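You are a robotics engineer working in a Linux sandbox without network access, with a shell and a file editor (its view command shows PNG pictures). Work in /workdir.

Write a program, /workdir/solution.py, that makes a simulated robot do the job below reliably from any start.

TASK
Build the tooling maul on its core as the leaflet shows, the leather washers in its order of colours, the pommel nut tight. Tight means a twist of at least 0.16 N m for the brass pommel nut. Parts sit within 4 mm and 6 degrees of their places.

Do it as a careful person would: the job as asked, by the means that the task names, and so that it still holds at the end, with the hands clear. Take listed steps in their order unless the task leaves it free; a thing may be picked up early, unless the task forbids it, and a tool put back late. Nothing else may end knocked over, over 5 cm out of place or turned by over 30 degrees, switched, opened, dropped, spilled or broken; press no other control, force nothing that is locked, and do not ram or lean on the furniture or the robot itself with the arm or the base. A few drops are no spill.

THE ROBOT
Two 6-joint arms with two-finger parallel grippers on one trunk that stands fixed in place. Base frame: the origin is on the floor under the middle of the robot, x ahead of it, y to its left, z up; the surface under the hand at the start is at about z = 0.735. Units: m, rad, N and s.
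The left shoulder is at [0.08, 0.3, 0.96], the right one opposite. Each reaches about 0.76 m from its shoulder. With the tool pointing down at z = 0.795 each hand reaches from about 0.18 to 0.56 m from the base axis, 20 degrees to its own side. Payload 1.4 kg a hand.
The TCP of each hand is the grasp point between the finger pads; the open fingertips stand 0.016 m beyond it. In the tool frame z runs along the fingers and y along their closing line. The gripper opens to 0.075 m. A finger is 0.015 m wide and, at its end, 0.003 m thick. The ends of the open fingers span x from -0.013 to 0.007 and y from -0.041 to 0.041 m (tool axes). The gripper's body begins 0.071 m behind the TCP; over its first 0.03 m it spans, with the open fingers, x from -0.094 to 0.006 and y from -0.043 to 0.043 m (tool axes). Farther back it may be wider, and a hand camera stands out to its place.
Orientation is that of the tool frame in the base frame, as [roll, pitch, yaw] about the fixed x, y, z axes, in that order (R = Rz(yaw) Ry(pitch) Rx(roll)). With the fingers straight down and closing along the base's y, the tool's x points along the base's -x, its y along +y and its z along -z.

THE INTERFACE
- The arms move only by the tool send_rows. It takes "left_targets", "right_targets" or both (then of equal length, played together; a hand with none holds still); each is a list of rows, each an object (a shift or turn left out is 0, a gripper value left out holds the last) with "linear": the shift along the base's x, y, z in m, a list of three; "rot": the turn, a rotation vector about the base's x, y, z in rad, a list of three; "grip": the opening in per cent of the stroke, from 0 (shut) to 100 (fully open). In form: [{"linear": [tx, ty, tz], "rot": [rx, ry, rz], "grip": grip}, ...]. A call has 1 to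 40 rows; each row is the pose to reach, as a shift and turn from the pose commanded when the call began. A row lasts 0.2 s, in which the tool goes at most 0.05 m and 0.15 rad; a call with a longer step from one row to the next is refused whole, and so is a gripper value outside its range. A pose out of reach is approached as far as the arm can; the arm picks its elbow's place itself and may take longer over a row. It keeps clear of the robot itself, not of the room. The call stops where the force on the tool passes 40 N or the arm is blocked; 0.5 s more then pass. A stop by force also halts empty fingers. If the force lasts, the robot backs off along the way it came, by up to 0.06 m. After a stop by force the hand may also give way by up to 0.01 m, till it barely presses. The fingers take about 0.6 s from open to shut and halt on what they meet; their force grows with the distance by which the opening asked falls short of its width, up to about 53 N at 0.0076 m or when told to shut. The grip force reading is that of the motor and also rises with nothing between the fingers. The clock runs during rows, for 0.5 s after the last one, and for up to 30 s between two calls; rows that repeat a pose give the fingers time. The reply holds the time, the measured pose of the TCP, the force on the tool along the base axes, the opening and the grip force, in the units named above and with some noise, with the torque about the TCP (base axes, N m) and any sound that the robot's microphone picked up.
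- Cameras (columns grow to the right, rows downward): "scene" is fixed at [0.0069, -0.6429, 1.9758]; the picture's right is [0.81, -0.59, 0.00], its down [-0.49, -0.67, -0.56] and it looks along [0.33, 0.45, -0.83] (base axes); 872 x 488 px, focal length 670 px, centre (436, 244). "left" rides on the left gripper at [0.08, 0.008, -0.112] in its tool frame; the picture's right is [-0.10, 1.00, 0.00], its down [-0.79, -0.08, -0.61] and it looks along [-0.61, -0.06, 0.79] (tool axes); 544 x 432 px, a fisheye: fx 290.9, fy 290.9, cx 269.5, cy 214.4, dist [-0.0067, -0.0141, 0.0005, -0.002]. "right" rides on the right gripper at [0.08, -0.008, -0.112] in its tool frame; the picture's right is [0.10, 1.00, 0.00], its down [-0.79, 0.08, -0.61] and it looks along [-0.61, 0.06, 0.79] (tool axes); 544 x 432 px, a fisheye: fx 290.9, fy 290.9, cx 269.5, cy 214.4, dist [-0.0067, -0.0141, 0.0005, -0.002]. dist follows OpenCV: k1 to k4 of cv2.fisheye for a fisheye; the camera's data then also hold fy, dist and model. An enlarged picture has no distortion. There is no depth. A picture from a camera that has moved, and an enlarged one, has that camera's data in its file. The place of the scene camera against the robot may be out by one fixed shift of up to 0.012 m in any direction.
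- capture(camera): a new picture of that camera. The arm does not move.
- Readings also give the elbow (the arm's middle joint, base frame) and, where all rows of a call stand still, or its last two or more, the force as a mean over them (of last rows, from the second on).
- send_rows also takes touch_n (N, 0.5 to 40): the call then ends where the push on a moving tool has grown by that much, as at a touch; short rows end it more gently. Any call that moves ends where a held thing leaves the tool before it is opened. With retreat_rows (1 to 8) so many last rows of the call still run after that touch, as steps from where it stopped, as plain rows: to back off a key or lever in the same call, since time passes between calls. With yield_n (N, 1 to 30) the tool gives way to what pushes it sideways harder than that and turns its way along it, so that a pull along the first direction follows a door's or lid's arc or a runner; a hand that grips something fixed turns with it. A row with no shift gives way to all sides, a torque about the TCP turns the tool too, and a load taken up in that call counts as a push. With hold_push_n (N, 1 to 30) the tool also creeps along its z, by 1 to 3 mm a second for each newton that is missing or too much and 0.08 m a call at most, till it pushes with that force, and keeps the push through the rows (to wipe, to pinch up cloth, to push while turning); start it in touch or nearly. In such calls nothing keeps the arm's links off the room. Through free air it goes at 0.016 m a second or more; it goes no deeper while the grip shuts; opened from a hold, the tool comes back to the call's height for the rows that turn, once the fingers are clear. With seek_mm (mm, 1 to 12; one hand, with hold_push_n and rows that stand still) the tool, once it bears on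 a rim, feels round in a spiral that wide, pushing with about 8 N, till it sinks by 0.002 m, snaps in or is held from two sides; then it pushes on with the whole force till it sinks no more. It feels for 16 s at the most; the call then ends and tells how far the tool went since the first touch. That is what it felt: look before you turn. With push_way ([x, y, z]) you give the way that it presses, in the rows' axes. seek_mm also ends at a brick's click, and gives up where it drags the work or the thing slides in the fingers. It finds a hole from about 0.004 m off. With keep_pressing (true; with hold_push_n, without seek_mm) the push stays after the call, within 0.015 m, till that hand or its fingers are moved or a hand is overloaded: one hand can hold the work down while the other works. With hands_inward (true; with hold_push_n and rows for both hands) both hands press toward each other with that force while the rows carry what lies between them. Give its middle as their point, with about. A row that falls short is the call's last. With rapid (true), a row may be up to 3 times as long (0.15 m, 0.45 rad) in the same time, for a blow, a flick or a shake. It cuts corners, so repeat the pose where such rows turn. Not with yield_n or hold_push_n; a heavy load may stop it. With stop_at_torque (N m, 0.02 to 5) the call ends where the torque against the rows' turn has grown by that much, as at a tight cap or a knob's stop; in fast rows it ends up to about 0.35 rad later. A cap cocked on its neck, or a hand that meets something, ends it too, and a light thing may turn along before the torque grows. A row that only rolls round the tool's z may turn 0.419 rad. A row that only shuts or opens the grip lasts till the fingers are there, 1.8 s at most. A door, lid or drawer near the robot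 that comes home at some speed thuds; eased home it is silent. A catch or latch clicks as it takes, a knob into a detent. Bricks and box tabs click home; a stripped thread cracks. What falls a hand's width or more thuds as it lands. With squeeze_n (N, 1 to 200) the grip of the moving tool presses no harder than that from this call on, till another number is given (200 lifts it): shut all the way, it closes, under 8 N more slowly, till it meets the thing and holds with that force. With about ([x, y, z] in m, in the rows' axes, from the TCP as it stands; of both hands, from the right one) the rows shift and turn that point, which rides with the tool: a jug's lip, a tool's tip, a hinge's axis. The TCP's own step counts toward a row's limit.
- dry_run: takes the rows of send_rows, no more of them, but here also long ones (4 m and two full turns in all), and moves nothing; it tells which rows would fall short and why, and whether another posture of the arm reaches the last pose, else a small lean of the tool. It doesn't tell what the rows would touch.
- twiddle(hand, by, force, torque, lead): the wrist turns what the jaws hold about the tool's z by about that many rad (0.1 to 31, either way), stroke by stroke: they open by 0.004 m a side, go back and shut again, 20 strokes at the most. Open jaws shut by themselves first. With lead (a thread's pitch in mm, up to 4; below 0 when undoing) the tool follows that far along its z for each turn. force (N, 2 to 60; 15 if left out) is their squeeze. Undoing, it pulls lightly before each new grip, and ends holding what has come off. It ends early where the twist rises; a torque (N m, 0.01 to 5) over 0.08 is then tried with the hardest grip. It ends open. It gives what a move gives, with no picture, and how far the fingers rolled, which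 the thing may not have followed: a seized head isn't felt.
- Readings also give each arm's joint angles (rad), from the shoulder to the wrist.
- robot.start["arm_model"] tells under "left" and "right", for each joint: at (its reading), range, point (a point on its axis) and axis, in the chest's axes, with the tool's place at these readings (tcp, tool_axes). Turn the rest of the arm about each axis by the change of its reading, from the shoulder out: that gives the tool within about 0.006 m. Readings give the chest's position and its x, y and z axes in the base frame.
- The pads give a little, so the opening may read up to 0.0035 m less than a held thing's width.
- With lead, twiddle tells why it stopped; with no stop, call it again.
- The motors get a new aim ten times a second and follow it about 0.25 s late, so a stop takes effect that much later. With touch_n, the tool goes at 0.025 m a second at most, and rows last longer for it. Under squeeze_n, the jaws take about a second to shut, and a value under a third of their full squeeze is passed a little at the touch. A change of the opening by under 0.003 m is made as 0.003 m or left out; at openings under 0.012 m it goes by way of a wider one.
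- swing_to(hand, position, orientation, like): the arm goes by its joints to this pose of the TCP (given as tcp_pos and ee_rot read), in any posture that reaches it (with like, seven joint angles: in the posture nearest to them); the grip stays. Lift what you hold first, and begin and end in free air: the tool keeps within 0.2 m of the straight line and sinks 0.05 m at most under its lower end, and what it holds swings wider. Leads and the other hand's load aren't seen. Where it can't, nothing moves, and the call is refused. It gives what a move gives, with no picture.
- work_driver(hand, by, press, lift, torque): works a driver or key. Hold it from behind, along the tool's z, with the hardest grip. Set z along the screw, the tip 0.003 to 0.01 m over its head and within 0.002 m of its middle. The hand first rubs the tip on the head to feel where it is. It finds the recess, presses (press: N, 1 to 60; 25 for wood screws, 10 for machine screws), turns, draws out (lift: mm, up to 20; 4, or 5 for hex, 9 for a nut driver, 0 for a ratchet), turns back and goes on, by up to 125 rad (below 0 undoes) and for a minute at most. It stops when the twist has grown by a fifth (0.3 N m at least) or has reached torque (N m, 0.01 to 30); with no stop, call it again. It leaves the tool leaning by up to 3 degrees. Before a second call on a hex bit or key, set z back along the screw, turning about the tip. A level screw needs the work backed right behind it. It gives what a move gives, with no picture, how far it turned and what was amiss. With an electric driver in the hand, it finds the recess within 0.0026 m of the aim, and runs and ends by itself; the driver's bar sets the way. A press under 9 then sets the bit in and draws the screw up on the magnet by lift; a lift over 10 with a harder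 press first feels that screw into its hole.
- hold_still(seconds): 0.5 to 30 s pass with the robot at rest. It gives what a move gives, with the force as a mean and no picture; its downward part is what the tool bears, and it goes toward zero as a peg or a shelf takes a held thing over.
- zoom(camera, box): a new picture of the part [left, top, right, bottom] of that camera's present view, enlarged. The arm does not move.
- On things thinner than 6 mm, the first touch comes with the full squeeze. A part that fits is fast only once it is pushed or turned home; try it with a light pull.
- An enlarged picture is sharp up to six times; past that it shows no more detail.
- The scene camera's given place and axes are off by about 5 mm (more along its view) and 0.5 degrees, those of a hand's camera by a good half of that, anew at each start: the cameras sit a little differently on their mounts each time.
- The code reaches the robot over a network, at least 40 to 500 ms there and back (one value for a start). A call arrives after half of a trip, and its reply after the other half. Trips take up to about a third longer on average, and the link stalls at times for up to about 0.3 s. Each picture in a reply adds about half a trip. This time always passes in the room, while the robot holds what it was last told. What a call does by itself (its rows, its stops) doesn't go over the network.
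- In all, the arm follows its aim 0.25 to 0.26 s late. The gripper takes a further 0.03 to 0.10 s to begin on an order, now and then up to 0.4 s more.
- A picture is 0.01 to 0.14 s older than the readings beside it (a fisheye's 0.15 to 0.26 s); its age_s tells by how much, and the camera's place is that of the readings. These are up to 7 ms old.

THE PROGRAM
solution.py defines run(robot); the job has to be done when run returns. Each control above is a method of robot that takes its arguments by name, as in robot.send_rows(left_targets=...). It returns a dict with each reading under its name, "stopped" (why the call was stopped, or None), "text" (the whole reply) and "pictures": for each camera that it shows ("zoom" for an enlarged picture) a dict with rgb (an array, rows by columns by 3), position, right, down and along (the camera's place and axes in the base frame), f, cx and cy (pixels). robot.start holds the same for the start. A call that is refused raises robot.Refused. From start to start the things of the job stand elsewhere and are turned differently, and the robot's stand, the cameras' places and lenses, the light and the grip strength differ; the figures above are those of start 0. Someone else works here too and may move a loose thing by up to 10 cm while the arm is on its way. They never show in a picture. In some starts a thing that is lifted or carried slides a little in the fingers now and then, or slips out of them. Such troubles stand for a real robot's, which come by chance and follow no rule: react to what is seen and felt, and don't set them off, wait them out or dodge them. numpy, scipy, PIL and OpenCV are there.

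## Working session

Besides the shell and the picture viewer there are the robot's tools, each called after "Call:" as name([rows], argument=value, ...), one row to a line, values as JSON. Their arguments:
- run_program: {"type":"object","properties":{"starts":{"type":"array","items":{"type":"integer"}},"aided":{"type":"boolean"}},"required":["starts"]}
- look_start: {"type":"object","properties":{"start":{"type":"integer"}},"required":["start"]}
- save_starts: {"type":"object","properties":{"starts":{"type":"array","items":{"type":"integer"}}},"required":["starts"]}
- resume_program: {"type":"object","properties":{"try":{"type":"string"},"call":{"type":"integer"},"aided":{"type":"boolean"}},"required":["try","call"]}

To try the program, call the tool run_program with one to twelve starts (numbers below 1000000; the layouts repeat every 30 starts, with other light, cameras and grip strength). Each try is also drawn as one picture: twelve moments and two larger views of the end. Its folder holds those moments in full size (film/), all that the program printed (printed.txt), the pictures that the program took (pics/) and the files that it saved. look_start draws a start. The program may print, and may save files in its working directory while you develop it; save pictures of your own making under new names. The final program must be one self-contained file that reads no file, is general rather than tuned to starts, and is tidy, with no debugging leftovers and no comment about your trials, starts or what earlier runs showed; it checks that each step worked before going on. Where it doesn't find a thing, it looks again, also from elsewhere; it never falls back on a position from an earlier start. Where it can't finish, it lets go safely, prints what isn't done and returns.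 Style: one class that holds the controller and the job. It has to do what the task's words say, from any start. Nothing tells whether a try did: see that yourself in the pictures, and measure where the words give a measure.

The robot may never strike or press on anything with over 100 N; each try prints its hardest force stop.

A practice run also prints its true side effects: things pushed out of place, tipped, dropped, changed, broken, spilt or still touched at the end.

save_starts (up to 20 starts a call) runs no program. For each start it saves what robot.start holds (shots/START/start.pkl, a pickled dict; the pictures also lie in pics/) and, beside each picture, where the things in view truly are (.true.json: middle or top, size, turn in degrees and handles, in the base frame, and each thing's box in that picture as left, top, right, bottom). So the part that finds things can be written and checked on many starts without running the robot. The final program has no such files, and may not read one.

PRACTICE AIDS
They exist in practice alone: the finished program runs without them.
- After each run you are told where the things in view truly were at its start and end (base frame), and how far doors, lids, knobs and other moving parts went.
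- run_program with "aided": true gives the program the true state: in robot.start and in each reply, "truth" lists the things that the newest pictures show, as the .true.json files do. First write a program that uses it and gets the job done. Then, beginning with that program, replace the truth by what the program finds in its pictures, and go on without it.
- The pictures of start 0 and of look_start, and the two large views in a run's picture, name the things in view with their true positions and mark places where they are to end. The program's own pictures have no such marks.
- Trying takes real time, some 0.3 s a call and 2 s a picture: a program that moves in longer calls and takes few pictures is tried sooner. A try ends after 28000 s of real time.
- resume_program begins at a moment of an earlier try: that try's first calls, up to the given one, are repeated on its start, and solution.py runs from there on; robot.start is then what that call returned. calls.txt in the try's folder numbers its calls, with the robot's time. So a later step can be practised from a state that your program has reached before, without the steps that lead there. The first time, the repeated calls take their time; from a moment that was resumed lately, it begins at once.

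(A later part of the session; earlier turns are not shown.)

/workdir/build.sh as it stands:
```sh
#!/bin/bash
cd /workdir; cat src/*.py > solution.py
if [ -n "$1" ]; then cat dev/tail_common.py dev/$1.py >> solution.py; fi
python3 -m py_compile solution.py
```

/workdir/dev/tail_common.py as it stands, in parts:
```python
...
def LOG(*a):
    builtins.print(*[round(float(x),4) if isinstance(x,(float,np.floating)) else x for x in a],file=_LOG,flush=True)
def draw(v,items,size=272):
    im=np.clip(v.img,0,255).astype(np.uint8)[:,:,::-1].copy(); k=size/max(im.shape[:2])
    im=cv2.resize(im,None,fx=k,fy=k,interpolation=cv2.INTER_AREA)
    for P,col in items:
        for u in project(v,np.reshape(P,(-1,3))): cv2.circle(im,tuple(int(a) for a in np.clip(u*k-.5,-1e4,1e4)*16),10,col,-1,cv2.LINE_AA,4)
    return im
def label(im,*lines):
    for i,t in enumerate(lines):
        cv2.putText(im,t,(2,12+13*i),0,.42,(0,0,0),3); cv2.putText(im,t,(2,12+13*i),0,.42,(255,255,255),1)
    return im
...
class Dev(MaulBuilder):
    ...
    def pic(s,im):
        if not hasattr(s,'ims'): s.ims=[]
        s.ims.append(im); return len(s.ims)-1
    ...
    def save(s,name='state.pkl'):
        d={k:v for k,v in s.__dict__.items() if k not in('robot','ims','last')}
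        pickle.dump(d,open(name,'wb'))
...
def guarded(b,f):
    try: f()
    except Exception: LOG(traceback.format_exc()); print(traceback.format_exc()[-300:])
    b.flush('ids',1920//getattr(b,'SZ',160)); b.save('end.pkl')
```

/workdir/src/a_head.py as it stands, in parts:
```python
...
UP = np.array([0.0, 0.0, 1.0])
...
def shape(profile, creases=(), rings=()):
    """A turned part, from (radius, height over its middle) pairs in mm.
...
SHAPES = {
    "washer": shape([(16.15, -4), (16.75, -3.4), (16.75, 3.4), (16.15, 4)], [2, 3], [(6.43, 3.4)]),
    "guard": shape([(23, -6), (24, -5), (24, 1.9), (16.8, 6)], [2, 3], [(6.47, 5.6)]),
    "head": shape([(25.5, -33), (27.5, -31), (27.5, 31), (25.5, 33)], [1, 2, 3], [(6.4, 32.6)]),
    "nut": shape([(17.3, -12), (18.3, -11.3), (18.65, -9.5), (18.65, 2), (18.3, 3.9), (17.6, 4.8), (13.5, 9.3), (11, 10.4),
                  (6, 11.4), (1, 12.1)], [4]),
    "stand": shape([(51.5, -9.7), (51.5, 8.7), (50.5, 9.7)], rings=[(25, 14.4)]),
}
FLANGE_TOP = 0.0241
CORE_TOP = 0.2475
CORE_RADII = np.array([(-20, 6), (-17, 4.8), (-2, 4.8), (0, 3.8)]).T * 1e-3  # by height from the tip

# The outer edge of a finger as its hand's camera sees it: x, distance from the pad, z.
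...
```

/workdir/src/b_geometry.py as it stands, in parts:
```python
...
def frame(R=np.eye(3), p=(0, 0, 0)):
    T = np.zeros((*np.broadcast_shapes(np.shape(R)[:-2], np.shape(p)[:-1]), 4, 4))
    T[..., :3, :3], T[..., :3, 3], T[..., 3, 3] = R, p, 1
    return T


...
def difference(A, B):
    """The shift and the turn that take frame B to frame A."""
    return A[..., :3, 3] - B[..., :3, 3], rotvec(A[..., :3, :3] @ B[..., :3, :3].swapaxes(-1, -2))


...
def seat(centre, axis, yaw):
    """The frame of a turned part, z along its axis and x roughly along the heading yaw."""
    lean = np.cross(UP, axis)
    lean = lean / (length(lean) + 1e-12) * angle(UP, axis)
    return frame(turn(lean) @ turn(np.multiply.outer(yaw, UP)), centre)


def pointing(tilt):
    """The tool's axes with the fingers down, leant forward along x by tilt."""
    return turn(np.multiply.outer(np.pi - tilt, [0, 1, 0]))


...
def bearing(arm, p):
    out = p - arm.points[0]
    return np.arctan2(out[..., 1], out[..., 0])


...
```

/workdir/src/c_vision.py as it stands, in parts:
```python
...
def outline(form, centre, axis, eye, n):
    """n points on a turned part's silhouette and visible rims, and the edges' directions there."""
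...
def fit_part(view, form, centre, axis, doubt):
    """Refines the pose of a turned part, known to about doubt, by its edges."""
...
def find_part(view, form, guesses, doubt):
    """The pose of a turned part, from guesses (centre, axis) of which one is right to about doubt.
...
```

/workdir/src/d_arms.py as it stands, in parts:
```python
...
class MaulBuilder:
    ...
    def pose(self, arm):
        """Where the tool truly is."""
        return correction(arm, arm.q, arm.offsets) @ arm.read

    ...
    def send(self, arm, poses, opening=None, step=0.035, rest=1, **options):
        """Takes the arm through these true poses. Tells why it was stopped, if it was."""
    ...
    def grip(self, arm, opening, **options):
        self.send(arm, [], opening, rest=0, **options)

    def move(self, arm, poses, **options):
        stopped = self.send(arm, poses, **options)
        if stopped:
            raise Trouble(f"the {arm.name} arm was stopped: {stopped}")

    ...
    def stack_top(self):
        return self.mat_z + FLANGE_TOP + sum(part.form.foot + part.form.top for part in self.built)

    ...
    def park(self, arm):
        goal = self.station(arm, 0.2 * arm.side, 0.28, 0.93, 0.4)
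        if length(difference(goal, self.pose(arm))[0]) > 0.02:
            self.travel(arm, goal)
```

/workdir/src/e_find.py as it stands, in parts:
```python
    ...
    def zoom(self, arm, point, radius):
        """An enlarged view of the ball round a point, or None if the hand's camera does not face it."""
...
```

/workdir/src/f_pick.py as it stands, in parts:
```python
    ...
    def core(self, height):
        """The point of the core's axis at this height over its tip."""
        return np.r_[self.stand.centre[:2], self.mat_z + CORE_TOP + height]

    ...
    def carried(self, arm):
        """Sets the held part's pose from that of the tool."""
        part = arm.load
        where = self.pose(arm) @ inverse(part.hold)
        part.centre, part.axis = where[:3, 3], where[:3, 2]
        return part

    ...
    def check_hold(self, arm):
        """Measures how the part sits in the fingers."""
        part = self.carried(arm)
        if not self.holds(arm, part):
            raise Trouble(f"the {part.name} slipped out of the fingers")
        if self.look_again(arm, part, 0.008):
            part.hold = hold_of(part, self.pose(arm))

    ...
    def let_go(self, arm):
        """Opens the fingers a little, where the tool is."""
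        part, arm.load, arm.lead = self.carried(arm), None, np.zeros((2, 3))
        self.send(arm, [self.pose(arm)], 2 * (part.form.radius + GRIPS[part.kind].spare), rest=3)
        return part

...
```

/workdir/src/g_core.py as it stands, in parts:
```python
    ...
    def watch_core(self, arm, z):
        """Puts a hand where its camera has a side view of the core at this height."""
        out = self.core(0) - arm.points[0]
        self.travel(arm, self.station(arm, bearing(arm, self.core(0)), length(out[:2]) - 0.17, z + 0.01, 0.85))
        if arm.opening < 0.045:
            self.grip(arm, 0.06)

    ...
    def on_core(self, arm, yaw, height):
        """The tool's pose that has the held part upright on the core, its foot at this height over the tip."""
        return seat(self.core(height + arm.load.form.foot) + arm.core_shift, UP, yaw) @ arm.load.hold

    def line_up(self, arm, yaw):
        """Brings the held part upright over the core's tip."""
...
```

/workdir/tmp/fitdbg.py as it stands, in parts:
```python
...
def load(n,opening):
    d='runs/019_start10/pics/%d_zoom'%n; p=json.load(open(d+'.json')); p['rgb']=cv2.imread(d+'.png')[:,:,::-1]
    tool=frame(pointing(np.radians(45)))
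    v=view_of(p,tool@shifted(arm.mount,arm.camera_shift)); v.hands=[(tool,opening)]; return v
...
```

View /workdir/runs/021_start10/ids0.jpg

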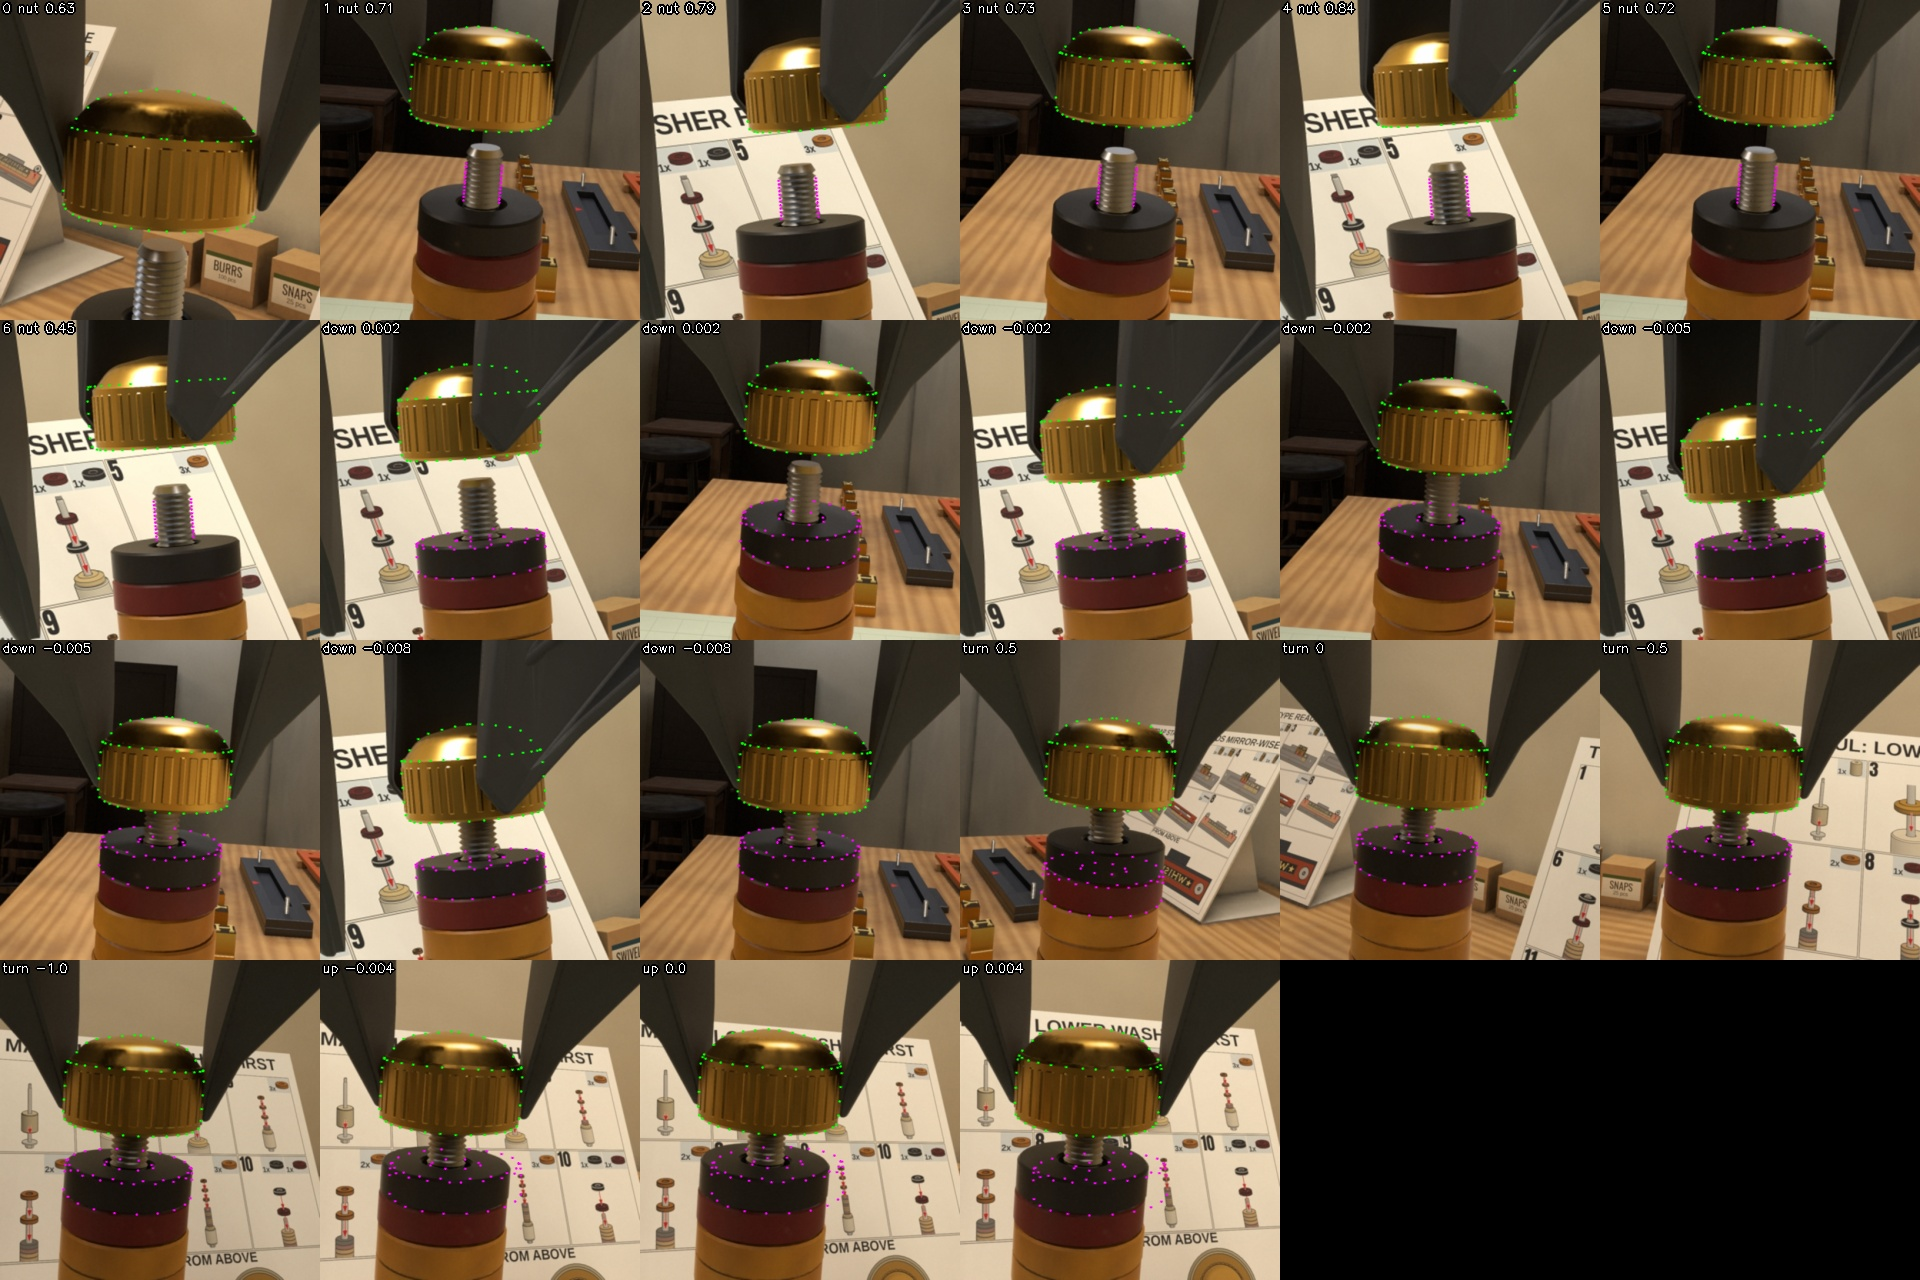

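```bash
cd /workdir
python3 - <<'E'
import re
p='src/a_head.py'; s=open(p).read()
old=s[s.index('    "nut": shape('):s.index('    "stand": shape(')]
s=s.replace(old,'''    "nut": shape([(16.7, -11.6), (17.7, -10.9), (18.05, -9.2), (18.05, 1.9), (17.7, 3.8), (17, 4.6), (13.1, 9), (10.6, 10.1),
                  (5.8, 11), (1, 11.7)], [4]),
''')
s=s.replace('CORE_TOP = 0.2475\n','CORE_TOP = 0.2475\nPITCH = 0.0015\n')
open(p,'w').write(s)
E
cat > dev/t_nut3.py <<'E'
def run(robot):
    b=Dev.load(robot,'/workdir/runs/020_start10/end.pkl'); b.SZ=240
    arm=b.arms[1]; obs=b.arms[0]; nut=arm.load
    def look(tag):
        v=b.zoom(arm,b.core(-0.005),0.035)
        top=b.built[-1]
        f=find_part(v,nut.form,[(nut.centre,UP)],0.008); w=fit_part(v,top.form,np.r_[f.centre[:2],top.centre[2]],UP,0.002)
        b.pic(label(draw(v,[(outline(nut.form,f.centre,f.axis,v.pos,50)[0],(0,255,0)),(outline(top.form,w.centre,w.axis,v.pos,50)[0],(255,0,255))],b.SZ)[::-1,::-1].copy(),tag))
        LOG(tag,'nut',((f.centre-b.core(0))*1e3).round(1),np.degrees(f.axis[:2]).round(1),round(f.score,2),'top',((w.centre-b.core(0))*1e3).round(1),np.degrees(w.axis[:2]).round(1),round(w.score,2))
        nut.centre=f.centre
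        return f.centre
    def arc(hold,y0,y1,c0,c1):
        n=int(abs(y1-y0)/0.12)+2
        return (seat(np.linspace(c0,c1,n),UP,np.linspace(y0,y1,n))@hold)[1:]
    def job():
        b.check_hold(arm)
        y0=bearing(arm,b.core(0)); A,B=y0+1.1,y0-1.1
        b.send(arm,[b.on_core(arm,y,0.012) for y in np.linspace(y0,A,9)])
        b.line_up(arm,A)
        b.send(arm,[b.on_core(arm,A,-0.008)],step=0.003); b.carried(arm); look('on')
        b.park(obs)
        b.send(arm,[b.on_core(arm,y,-0.008) for y in np.linspace(A,B,19)[1:]],step=0.04)
        b.let_go(arm)
        R=pointing(0.95); hold=frame(R,UP*(0.0095-nut.form.foot)-R@[0,0,0.008])
        cB=look('end'); cA=cB+UP*0.0005
        for k in range(30):
            b.move(arm,arc(hold,B,A,cB,np.r_[cA[:2],cB[2]]),step=0.04)
            cA2=look(f'A{k}'); cB=cB+(cA2-cA)*(k>0); cB[2]=cA2[2]-0.0005; cA=cA2
            b.move(arm,[seat(cA,UP,A)@hold])
            LOG('miss',(difference(seat(cA,UP,A)@hold,b.pose(arm))[0]*1e3).round(1))
            gap=cA[2]-nut.form.foot-b.stack_top()
            if gap<0.003: LOG('NEAR',b.calls); b.hold,b.A,b.B,b.cA,b.cB,b.nut=hold,A,B,cA,cB,nut; b.save(); break
            b.grip(arm,0,squeeze_n=20)
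            st=b.send(arm,arc(hold,A,B,cA,cB),step=0.04,stop_at_torque=0.25)
            b.send(arm,[],0.05,rest=3)
            if st: LOG('STOP',st,b.last['text']); break
            cB=look(f'B{k}')
        LOG('CALLS',b.calls)
    guarded(b,job)
E
./build.sh t_nut3
```

```text
(no output)
```

Call:
resume_program(try="020_start10", call=1222)

```text
start 10: the program ran to its end; ended at 1610 s after 137 calls; force stops 0; side effects: none; picture: runs/022_start10/film.png
truly, at the start (base frame, m): cream maul head middle [0.579, 0.283, 0.777], turned 81.0 degrees; brass guard middle [0.337, -0.107, 0.75], turned 14.0 degrees; black leather washer middle [0.631, 0.154, 0.748], turned -124.0 degrees; burgundy leather washer middle [0.532, -0.407, 0.748], turned 76.0 degrees; tan leather washer middle [0.429, 0.314, 0.748], turned -120.0 degrees; tan leather washer middle [0.626, -0.244, 0.748], turned -43.0 degrees; tan leather washer middle [0.494, 0.318, 0.748], turned -3.0 degrees; burgundy leather washer middle [0.648, -0.118, 0.748], turned 8.0 degrees; black leather washer middle [0.463, 0.151, 0.748], turned -116.0 degrees; tan leather washer middle [0.473, 0.051, 0.748], turned -139.0 degrees; tan leather washer middle [0.411, -0.1, 0.748], turned 142.0 degrees; black leather washer middle [0.575, -0.31, 0.748], turned -138.0 degrees; burgundy leather washer middle [0.391, -0.239, 0.748], turned 134.0 degrees; tan leather washer middle [0.622, 0.216, 0.748], turned 112.0 degrees; tan leather washer middle [0.623, -0.02, 0.748], turned -152.0 degrees; tan leather washer middle [0.356, 0.105, 0.748], turned 29.0 degrees
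truly, at the end (base frame, m): cream maul head middle [0.5, -0.043, 0.801], turned 16.0 degrees; brass guard middle [0.5, -0.043, 0.84], turned 12.0 degrees; black leather washer middle [0.5, -0.043, 0.969], turned -148.0 degrees; burgundy leather washer middle [0.5, -0.043, 0.961], turned 142.0 degrees; tan leather washer middle [0.5, -0.043, 0.874], turned 169.0 degrees; tan leather washer middle [0.5, -0.043, 0.937], turned -16.0 degrees; tan leather washer middle [0.5, -0.043, 0.953], turned -57.0 degrees; burgundy leather washer middle [0.5, -0.043, 0.929], turned 34.0 degrees; black leather washer middle [0.5, -0.043, 0.897], turned -133.0 degrees; tan leather washer middle [0.5, -0.043, 0.881], turned -146.0 degrees; tan leather washer middle [0.5, -0.043, 0.866], turned 144.0 degrees; black leather washer middle [0.5, -0.043, 0.921], turned -103.0 degrees; burgundy leather washer middle [0.5, -0.043, 0.889], turned 156.0 degrees; tan leather washer middle [0.5, -0.043, 0.913], turned 77.0 degrees; tan leather washer middle [0.5, -0.043, 0.945], turned -147.0 degrees; tan leather washer middle [0.5, -0.043, 0.905], turned 1.0 degrees
```

```bash
cd /workdir; sed -n '1,60p' runs/022_start10/log.txt | cut -c1-190; echo ...; grep -E '^(A|B)[0-9]' runs/022_start10/log.txt | tail -22; tail -12 runs/022_start10/log.txt | cut -c1-190
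```

```text
again 0 nut [ 0.4981 -0.0422  1.0103] d [-1.4 -2.8  0.8] 1.0 tilt 5.6 0.59
  send 1224 r [ 0.502  -0.0458  1.0214] err [ 0.4 -3.3 -2.7] [-1.  -0.  -0.7] F [ 0.1  0.6 -2.9] M [-0.02, -0.06, -0.01] w 0.0355 t 1344.4 
  send 1225 r [ 0.5003 -0.0458  1.0151] err [-1.2 -3.3 -5.2] [-1.2  0.6 -0.5] F [7.  1.  0.6] M [-0.04, 0.03, -0.04] w 0.0355 t 1345.4 
  send 1226 r [ 0.4989 -0.0454  1.0156] err [-1.2 -3.1 -5.5] [-1.4  0.7 -0.7] F [ 1.1  2.  -2.7] M [-0.08, -0.03, -0.04] w 0.0355 t 1346.4 
core -3.68 0.36
views 1 nut [ 0.8 -2.6 -0.2] 0.3 0.69
core 0.52 0.22
views 2 nut [-1.5 -1.2 -0.8] 0.8 0.71
lean [-0.0801  1.3373] [-0.0725  0.3513]
line up [-2.27   -2.2172  0.    ] [3.7031 0.0759 0.    ] [1.9594 3.2006 4.6992]
  send 1229 r [ 0.502  -0.0444  1.0188] err [-1.  -3.9 -2.3] [-1.5  0.2 -0.7] F [-5.8 -1.1 -3.2] M [-0.05, 0.0, -0.02] w 0.0355 t 1347.8 
  send 1230 r [ 0.5015 -0.0441  1.0139] err [-0.9 -4.2 -5.5] [-1.5  0.4 -0.9] F [4.6 1.6 0.8] M [-0.06, 0.0, -0.01] w 0.0355 t 1348.9 
  send 1231 r [ 0.5021 -0.0436  1.0155] err [-0.1 -4.  -5.6] [-1.4  0.1 -0.9] F [-1.4  0.5 -3.4] M [-0.08, -0.06, 0.01] w 0.0355 t 1349.9 
  send 1232 r [ 0.5021 -0.0436  1.0156] err [ 0.5 -4.  -6.1] [-1.4  0.1 -0.9] F [-1.9 -0.4 -2.5] M [-0.03, -0.03, 0.01] w 0.0355 t 1350.9 
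  send 1233 r [ 0.5015 -0.0432  1.0202] err [ 0.5 -3.6 -2.1] [-1.2  0.  -0.7] F [-6.8 -1.2 -3.3] M [-0.04, -0.06, -0.01] w 0.0355 t 1351.9 
core -3.72 0.41
views 3 nut [-0.3  0.4  0.2] 1.2 0.67
core 0.44 0.19
views 4 nut [ 1.  -3.8 -0.2] 0.7 0.76
lean [-0.3125 -0.2476] [-0.3312 -0.1496]
line up [0.0694 0.5743 0.    ] [3.6937 0.4485 0.    ] [-0.2946  3.6982  3.2752]
  send 1236 r [ 0.5004 -0.043   1.0035] err [-0.8 -3.1 -0. ] [-0.7  0.5 -0.5] F [-2.   0.3  1.2] M [-0.07, 0.01, -0.01] w 0.0355 t 1354.6 
on nut [2.8 1.3 6.9] [ 0.1 -0.1] 0.61 top [  2.5   2.3 -19.8] [ 0.1 -0.5] 0.66
  send 1238 l [0.3347 0.3567 0.9299] err [ 0.2  0.9 -0.1] [ 0.  -0.  -0.2] F [-1.9 -0.4 -0.8] M [-0.06, -0.06, -0.01] w 0.0474 t 1358.4 
  send 1239 r [ 0.5004 -0.0396  1.004 ] err [-1.1 -2.7  0.6] [-0.3  0.6  0.2] F [-5.6 -7.3 -3.3] M [0.0, -0.01, 0.12] w 0.0355 t 1362.8 
  send 1240 r [ 0.5003 -0.042   1.0022] err [-0.1 -2.3 -1.9] [-0.1  0.2 -0.2] F [3.9 4.6 1.6] M [0.0, 0.01, -0.02] w 0.0503 t 1364.2 
end nut [3.2 0.  8. ] [-0.  -1.2] 0.57 top [  1.5   1.8 -17.7] [-0.7  1. ] 0.29
  send 1242 r [ 0.5027 -0.051   1.0026] err [ 0.2 -1.9  0.8] [-0.4  0.  -0.4] F [-6.8 -0.8 -3.1] M [-0.05, -0.03, -0.02] w 0.0503 t 1369.1 
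A0 nut [3.5 0.4 5.8] [ 0.1 -0.2] 0.7 top [  2.8   2.4 -19.5] [2.9 2. ] 0.22
  send 1244 r [ 0.502  -0.0505  1.0007] err [-0.7 -1.8  1.2] [-0.4  0.2 -0.4] F [0.5 0.3 1. ] M [-0.04, 0.03, 0.01] w 0.0503 t 1370.3 
miss [ 0.7  1.7 -1.2]
  send 1245 r [ 0.5015 -0.0498  1.    ] err [-1.2 -1.   0.4] [-0.4  0.4 -0.1] F [ 1.6 -0.2  0.2] M [0.03, -0.01, 0.02] w 0.0352 t 1372.2 
  send 1246 r [ 0.4965 -0.04    1.0006] err [ 0.  -0.9  1.7] [ 0.7  0.1 -0. ] F [-4.5 -5.7 -1.1] M [0.0, -0.04, 0.04] w 0.0352 t 1376.8 
  send 1247 r [ 0.4963 -0.0403  1.0001] err [-0.2 -1.2  1.2] [0.6 0.1 0. ] F [1.6 2.9 1.6] M [-0.04, 0.02, 0.03] w 0.0503 t 1378.8 
B0 nut [ 3.6 -0.4  7.1] [ 0.  -1.1] 0.61 top [  3.    0.7 -18.6] [-0.4 -0.9] 0.67
  send 1249 r [ 0.5031 -0.0504  1.0018] err [ 0.4 -1.7  1. ] [-0.4 -0.1 -0.3] F [-6.6 -1.1 -1.8] M [-0.03, -0.03, -0.02] w 0.0503 t 1383.8 
A1 nut [3.4 0.1 5.1] [ 0.1 -0.2] 0.66 top [  3.2  -0.2 -18.6] [ 0.2 -0.3] 0.18
  send 1251 r [ 0.5031 -0.0509  0.9998] err [ 0.6 -1.8  1. ] [-0.4  0.1 -0.3] F [-3.9 -1.1 -0.9] M [-0.06, 0.03, -0.03] w 0.0503 t 1385.0 
miss [-0.5  1.8 -1. ]
  send 1252 r [ 0.5024 -0.0502  0.9981] err [-0.1 -1.1 -0.8] [-0.5  0.3 -0.4] F [-6.4  0.  -0.1] M [0.15, -0.11, -0.01] w 0.0348 t 1386.8 
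  send 1253 r [ 0.4959 -0.0398  0.9985] err [-0.9  0.2  0.4] [1.  0.3 0.6] F [-4.5 -5.4  0.7] M [0.11, 0.02, 0.03] w 0.0348 t 1391.5 
  send 1254 r [ 0.4959 -0.0395  0.999 ] err [-0.9  0.5  0.9] [1.1 0.3 0.6] F [ 0.4 -0.1 -0.3] M [0.03, -0.02, 0.03] w 0.0496 t 1393.5 
B1 nut [ 4.  -1.   6.4] [-0.  -1.1] 0.65 top [  3.2  -0.2 -18.7] [-0.4 -0.9] 0.69
  send 1256 r [ 0.5031 -0.0499  1.0004] err [ 0.5 -0.8  0.4] [-0.3 -0.4 -0.5] F [-6.6 -0.3 -2.5] M [-0.02, -0.03, -0.05] w 0.0496 t 1398.4 
A2 nut [3.5 0.4 4.5] [ 0.1 -0.2] 0.71 top [  2.9   0.5 -18.6] [-1.2  1. ] 0.17
  send 1258 r [ 0.5028 -0.0503  0.9999] err [ 0.  -1.5  1.7] [-0.3 -0.2 -0.5] F [-0.7  0.7  0.6] M [-0.02, -0.01, -0.04] w 0.0496 t 1399.7 
miss [-0.   1.5 -1.6]
  send 1259 r [ 0.5024 -0.0501  0.9983] err [-0.3 -1.2  0. ] [-0.4  0.2 -0.2] F [ 0.5  0.4 -0.1] M [0.01, -0.04, 0.0] w 0.0352 t 1401.5 
  send 1260 r [ 0.4967 -0.0391  0.9988] err [-0.6  0.8  1.1] [0.7 0.2 0.3] F [-4.  -5.1 -0.3] M [0.08, 0.02, 0.02] w 0.0352 t 1406.1 
  send 1261 r [ 0.4965 -0.0391  0.9986] err [-0.8  0.8  0.9] [0.7 0.2 0.3] F [1.5 2.9 1.6] M [-0.01, 0.0, 0.02] w 0.05 t 1408.1 
B2 nut [ 3.5 -0.7  6.3] [ 0.1 -1.1] 0.63 top [  3.4   0.1 -18.3] [-0.4 -0.9] 0.71
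  send 1263 r [ 0.5028 -0.0505  1.0005] err [ 0.1 -1.7  0.6] [-0.4 -0.1 -0.4] F [-7.7 -0.7 -2.5] M [-0.01, 0.03, -0.02] w 0.05 t 1413.1 
A3 nut [2.4 0.3 4. ] [-0.  -0.1] 0.66 top [  2.5   0.5 -18.9] [0.4 1.1] 0.19
  send 1265 r [ 0.501  -0.0504  0.9967] err [-0.6 -1.5 -1.1] [-0.6  0.3 -0.2] F [4.2 0.9 1.5] M [0.0, 0.04, 0.01] w 0.05 t 1414.4 
miss [0.6 1.5 1. ]
  send 1266 r [ 0.5013 -0.0501  0.996 ] err [-0.3 -1.2 -1.8] [-0.5  0.3 -0.2] F [-5.4 -0.7 -0.7] M [0.13, -0.15, 0.06] w 0.0355 t 1416.2 
  send 1267 r [ 0.4942 -0.0383  0.9967] err [-1.4  1.7 -0.5] [1.  0.7 0.3] F [-4.8 -4.8 -0.2] M [0.1, 0.0, 0.04] w 0.0355 t 1420.9 
  send 1268 r [ 0.495  -0.0388  0.9975] err [-0.6  1.2  0.4] [1.  0.6 0.2] F [-3.8 -4.6 -2.3] M [0.08, 0.03, 0.04] w 0.0496 t 1422.5 
B3 nut [ 4.1 -1.1  5. ] [-0.  -1.1] 0.63 top [  3.6  -0.4 -19.2] [-0.3 -0.9] 0.71
  send 1270 r [ 0.5027 -0.0496  0.999 ] err [ 1.1 -0.8  0.5] [-0.3 -0.3 -0.6] F [-8.4 -1.3 -2.6] M [0.0, -0.05, -0.01] w 0.0496 t 1427.4 
...
B5 nut [ 3.7 -1.   4.5] [-0.1 -1.1] 0.61 top [  3.4  -0.2 -18.6] [-0.3 -0.9] 0.7
A6 nut [3.4 0.4 2.3] [ 0.1 -0.2] 0.67 top [  3.1   0.7 -18.9] [-2.2  1.1] 0.17
B6 nut [ 4.  -1.3  4.6] [ 0.  -1.1] 0.64 top [  3.5  -0.4 -18.4] [0.8 0.6] 0.29
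A7 nut [ 3.3 -0.3  2. ] [ 0.1 -0.2] 0.67 top [  3.   -0.1 -18.8] [2.1 0.6] 0.16
B7 nut [ 4.  -1.1  3.4] [-0.  -1.1] 0.61 top [  3.8  -0.4 -18.6] [-0.3 -0.9] 0.73
A8 nut [3.6 0.3 1.7] [ 0.1 -0.2] 0.72 top [  3.2   2.4 -19.5] [1.6 2.6] 0.21
B8 nut [ 3.7 -1.   2.9] [ 0. -1.] 0.64 top [  3.4  -0.4 -18.6] [-0.3 -0.9] 0.73
A9 nut [3.1 0.2 1.1] [ 0.2 -0.2] 0.66 top [  3.1  -0.1 -18.5] [ 0.4 -0. ] 0.2
B9 nut [ 3.5 -0.8  2.5] [ 0.  -1.1] 0.61 top [  3.5  -0.5 -18.5] [-0.3 -0.9] 0.72
A10 nut [3.  0.2 0.9] [ 0.2 -0.3] 0.7 top [  2.9   1.3 -19. ] [ 0.5 -1.9] 0.22
B10 nut [ 4.  -1.   1.8] [-0.  -1.1] 0.64 top [  3.7  -0.5 -18.7] [-0.3 -0.9] 0.75
A11 nut [3.4 0.6 0.3] [ 0.2 -0.2] 0.66 top [  3.4  -0.1 -18.9] [ 0.4 -1.9] 0.25
B11 nut [ 3.5 -0.7  1.5] [ 0.1 -1.1] 0.63 top [  3.3  -0.2 -18.4] [-0.3 -0.9] 0.7
A12 nut [ 3.3  0.3 -0.3] [ 0.1 -0.2] 0.66 top [  3.2   1.5 -19.2] [-2.6  0.4] 0.24
B12 nut [ 4.1 -1.2  0.9] [-0.1 -1. ] 0.64 top [  3.2  -0.3 -18.5] [-0.3 -0.9] 0.72
A13 nut [ 3.4  0.4 -1. ] [ 0.1 -0.1] 0.65 top [  3.1   1.7 -19.2] [0.4 3.4] 0.2
B13 nut [ 3.5 -0.5  0.5] [-0.  -1.1] 0.57 top [  2.9  -0.2 -18.4] [-0.3 -0.9] 0.72
A14 nut [ 3.4  0.4 -1.7] [ 0.2 -0.2] 0.68 top [  2.8   1.7 -18.7] [-2.1 -0.4] 0.23
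B14 nut [ 3.7 -0.8 -0. ] [-0.  -1.1] 0.61 top [  3.2  -0.  -18.4] [-0.2 -1. ] 0.71
A15 nut [ 3.   0.2 -2.5] [ 0.4 -0.2] 0.65 top [  2.8   1.3 -18.7] [0.1 1.5] 0.28
B15 nut [ 3.6 -0.5 -0.6] [-0.1 -1.1] 0.57 top [  3.6  -0.5 -18.5] [-0.3 -0.9] 0.67
A16 nut [ 3.2  0.6 -2.6] [ 0.1 -0.2] 0.71 top [  3.    2.4 -19. ] [-0.3  1.8] 0.28
right_contact_force: [-3.2, -2.4, -1.7]
right_mean force: [-3.65, -2.04, -1.48]
right_wrist_torque: [-0.03, 0.0, 0.0]
right_grip_width: 0.0496
right_gripper_force: 0.1
right_joint angles: [0.483, 0.241, 0.0, 1.752, 0.169, 1.337, -0.241]
right_elbow: [0.1331, -0.2611, 1.2157]
right joints allow a turn about the tool's z of: [2.269, -1.745]
chest position: [0.0001, 0.0001, 0.9598]
chest axes: [[1.0, 0.0, 0.0], [0.0, 1.0, 0.0], [0.0, 0.0, 1.0]]
stops so far: 1, the hardest at 40 N
CALLS 1359
```

View /workdir/runs/022_start10/ids0.jpg

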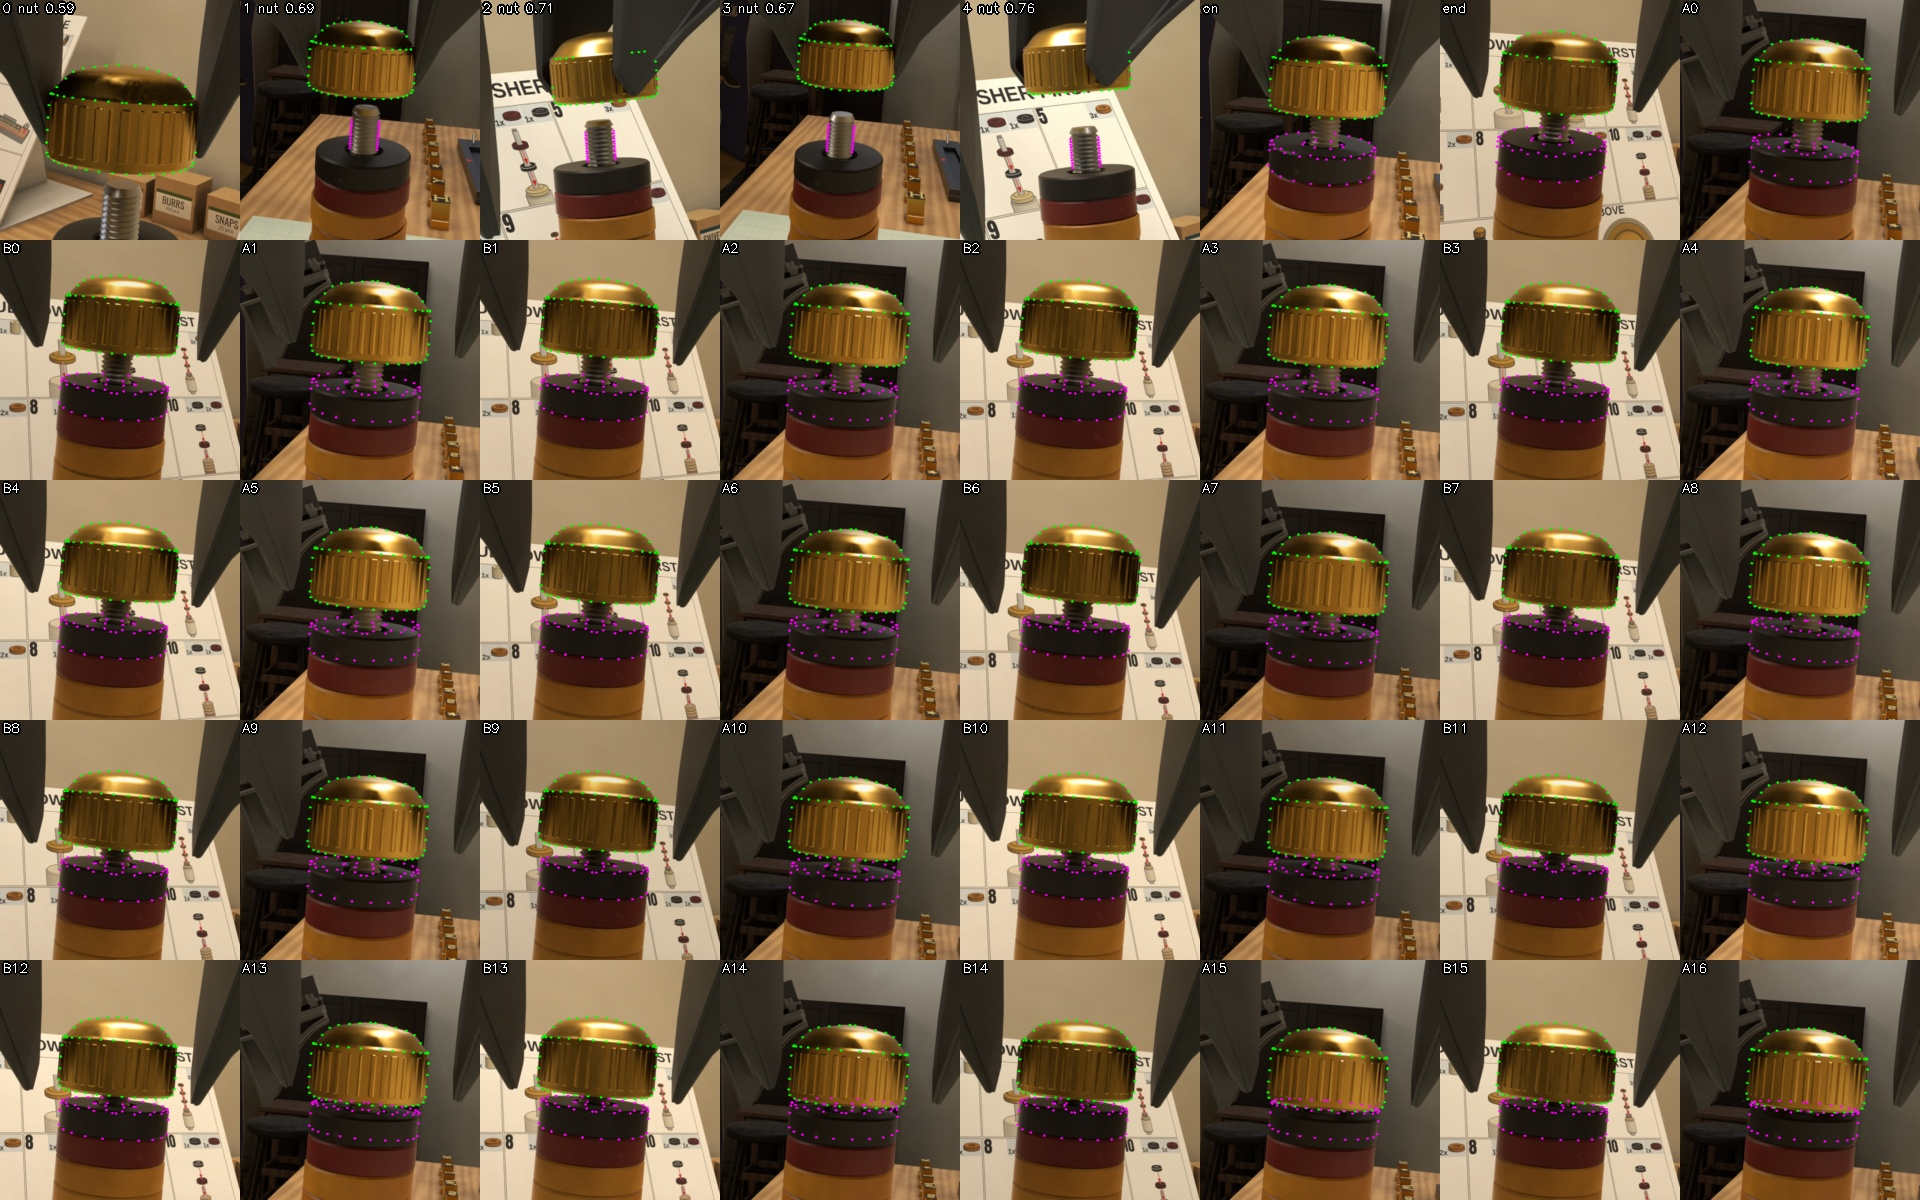

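```bash
cd /workdir; grep -n -A32 '^A15' runs/022_start10/log.txt | cut -c1-330
```

```text
149:A15 nut [ 3.   0.2 -2.5] [ 0.4 -0.2] 0.65 top [  2.8   1.3 -18.7] [0.1 1.5] 0.28
150-  send 1349 r [ 0.5015 -0.051   0.9912] err [-0.7 -1.9 -0.2] [-0.6  0.3 -0.4] F [2.6 0.  1.6] M [-0.04, -0.01, -0.04] w 0.05 t 1588.5 
151-miss [0.7 1.9 0.1]
152-  send 1350 r [ 0.5018 -0.0493  0.9925] err [-0.4 -0.2  1.2] [-0.   0.1 -0. ] F [ 0.5 -0.9  0.4] M [0.02, -0.02, 0.01] w 0.0355 t 1590.3 
153-  send 1351 r [ 0.4971 -0.0402  0.993 ] err [0.6 0.  2.4] [ 0.7 -0.2  0.5] F [-6.1 -5.6 -1.6] M [0.04, -0.05, 0.1] w 0.0355 t 1595.0 
154-  send 1352 r [ 0.4968 -0.0402  0.9928] err [0.2 0.  2.2] [ 0.6 -0.2  0.5] F [1.2 1.7 1.8] M [-0.04, 0.0, 0.02] w 0.0503 t 1597.0 
155-B15 nut [ 3.6 -0.5 -0.6] [-0.1 -1.1] 0.57 top [  3.6  -0.5 -18.5] [-0.3 -0.9] 0.67
156-  send 1354 r [ 0.5028 -0.0508  0.9937] err [ 0.6 -1.8  0.7] [-0.4 -0.3 -0.4] F [-6.4 -1.1 -1.8] M [-0.01, -0.01, -0.01] w 0.0503 t 1602.0 
157-A16 nut [ 3.2  0.6 -2.6] [ 0.1 -0.2] 0.71 top [  3.    2.4 -19. ] [-0.3  1.8] 0.28
158-  send 1356 r [ 0.5022 -0.0507  0.9919] err [-0.1 -2.2  0.7] [-0.5 -0.1 -0.4] F [-0.1 -0.5  1.7] M [-0.05, -0.02, -0.01] w 0.0503 t 1603.4 
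159-miss [ 0.2  2.1 -0.7]
160-  send 1357 r [ 0.5019 -0.0505  0.9901] err [-0.4 -1.9 -1.2] [-0.4  0.4 -0.3] F [5.2 1.1 2.9] M [-0.11, 0.01, -0.04] w 0.0359 t 1605.2 
161-  send 1358 r [ 0.4947 -0.0474  0.9903] err [0. 0. 0.] [0. 0. 0.] F [-3.9 -2.4 -2.1] M [0.1, -0.13, -0.08] w 0.0348 t 1608.4 stopped in row 9 (right hand): the torque grew by the amount asked; the commanded pose is now the measured one
162-  send 1359 r [ 0.4946 -0.047   0.9903] err [-0.1  0.4  0. ] [0. 0. 0.] F [-3.2 -2.4 -1.7] M [-0.03, 0.0, 0.0] w 0.0496 t 1610.0 
163-STOP stopped in row 9 (right hand): the torque grew by the amount asked; the commanded pose is now the measured one time_s: 1610.0
164-left_tcp_pos: [0.3331, 0.3536, 0.9241]
165-left_ee_rot: [3.11, 0.333, -2.971]
166-left_contact_force: [-0.4, -0.6, 0.4]
167-left_mean force: [-0.56, 0.01, -0.45]
168-left_wrist_torque: [-0.02, 0.04, -0.01]
169-left_grip_width: 0.0474
170-left_gripper_force: 0.0
171-left_joint angles: [-0.175, -0.094, 0.0, 2.135, 0.768, 1.602, -0.003]
172-left_elbow: [0.055, 0.2989, 1.223]
173-right_tcp_pos: [0.4938, -0.0402, 1.0022]
174-right_ee_rot: [-3.009, 0.991, -2.22]
175-right_contact_force: [-3.2, -2.4, -1.7]
176-right_mean force: [-3.65, -2.04, -1.48]
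177-right_wrist_torque: [-0.03, 0.0, 0.0]
178-right_grip_width: 0.0496
179-right_gripper_force: 0.1
180-right_joint angles: [0.483, 0.241, 0.0, 1.752, 0.169, 1.337, -0.241]
181-right_elbow: [0.1331, -0.2611, 1.2157]
```

```bash
cd /workdir; cat > dev/t_nut4.py <<'E'
def run(robot):
    b=Dev.load(robot,'/workdir/runs/022_start10/end.pkl'); b.SZ=240; b.VERB=False
    arm=b.arms[1]; obs=b.arms[0]
    arm.command=arm.read
    def job():
        R=pointing(0.95); hold=frame(R,UP*(0.0095-SHAPES['nut'].foot)-R@[0,0,0.008])
        y0=bearing(arm,b.core(0)); A,B=y0+1.1,y0-1.1
        c=b.core(0)+np.array([3.3,0,-2.6])*1e-3
        b.watch_core(obs,0.85) if 0 else None
        for rep in range(2):
            for i,y in enumerate(np.arange(A,B,-0.08)):
                b.send(arm,[seat(c,UP,y)@hold],rest=1)
                d=difference(arm.read,arm.command)
                LOG(rep,i,round(y-y0,2),'lag',np.degrees(d[1]).round(1),'F',arm.force,'M',b.last['right_wrist_torque'],arm.opening,[l for l in b.last['text'].split('\n') if 'sound' in l or 'heard' in l or 'mean' in l and 'right' in l])
                if i%3==0:
                    v=b.zoom(arm,b.core(-0.02),0.045); b.pic(label(draw(v,[],b.SZ)[::-1,::-1].copy(),f'{rep} {i}'))
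            b.send(arm,[],0.05,rest=3)
            b.send(arm,[seat(c,UP,y)@hold for y in np.linspace(B,A,18)],step=0.04)
            if rep==0: b.grip(arm,0,squeeze_n=20)
            break
    guarded(b,job)
E
./build.sh t_nut4
```

```text
(no output)
```

Call:
resume_program(try="022_start10", call=1357)

```text
start 10: the program ran to its end; ended at 1646 s after 41 calls; force stops 0; side effects: maul pommel is still touched; picture: runs/023_start10/film.png
truly, at the start (base frame, m): cream maul head middle [0.579, 0.283, 0.777], turned 81.0 degrees; brass guard middle [0.337, -0.107, 0.75], turned 14.0 degrees; black leather washer middle [0.631, 0.154, 0.748], turned -124.0 degrees; burgundy leather washer middle [0.532, -0.407, 0.748], turned 76.0 degrees; tan leather washer middle [0.429, 0.314, 0.748], turned -120.0 degrees; tan leather washer middle [0.626, -0.244, 0.748], turned -43.0 degrees; tan leather washer middle [0.494, 0.318, 0.748], turned -3.0 degrees; burgundy leather washer middle [0.648, -0.118, 0.748], turned 8.0 degrees; black leather washer middle [0.463, 0.151, 0.748], turned -116.0 degrees; tan leather washer middle [0.473, 0.051, 0.748], turned -139.0 degrees; tan leather washer middle [0.411, -0.1, 0.748], turned 142.0 degrees; black leather washer middle [0.575, -0.31, 0.748], turned -138.0 degrees; burgundy leather washer middle [0.391, -0.239, 0.748], turned 134.0 degrees; tan leather washer middle [0.622, 0.216, 0.748], turned 112.0 degrees; tan leather washer middle [0.623, -0.02, 0.748], turned -152.0 degrees; tan leather washer middle [0.356, 0.105, 0.748], turned 29.0 degrees
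truly, at the end (base frame, m): cream maul head middle [0.5, -0.043, 0.801], turned 13.0 degrees; brass guard middle [0.5, -0.043, 0.84], turned 8.0 degrees; black leather washer middle [0.501, -0.044, 0.969], turned -151.0 degrees; burgundy leather washer middle [0.501, -0.044, 0.961], turned 139.0 degrees; tan leather washer middle [0.5, -0.043, 0.874], turned 166.0 degrees; tan leather washer middle [0.501, -0.044, 0.937], turned -20.0 degrees; tan leather washer middle [0.501, -0.044, 0.953], turned -61.0 degrees; burgundy leather washer middle [0.5, -0.043, 0.929], turned 30.0 degrees; black leather washer middle [0.5, -0.043, 0.897], turned -136.0 degrees; tan leather washer middle [0.5, -0.043, 0.882], turned -149.0 degrees; tan leather washer middle [0.5, -0.043, 0.866], turned 141.0 degrees; black leather washer middle [0.5, -0.043, 0.921], turned -107.0 degrees; burgundy leather washer middle [0.5, -0.043, 0.889], turned 152.0 degrees; tan leather washer middle [0.5, -0.043, 0.913], turned 73.0 degrees; tan leather washer middle [0.501, -0.044, 0.945], turned -151.0 degrees; tan leather washer middle [0.5, -0.043, 0.905], turned -3.0 degrees
```

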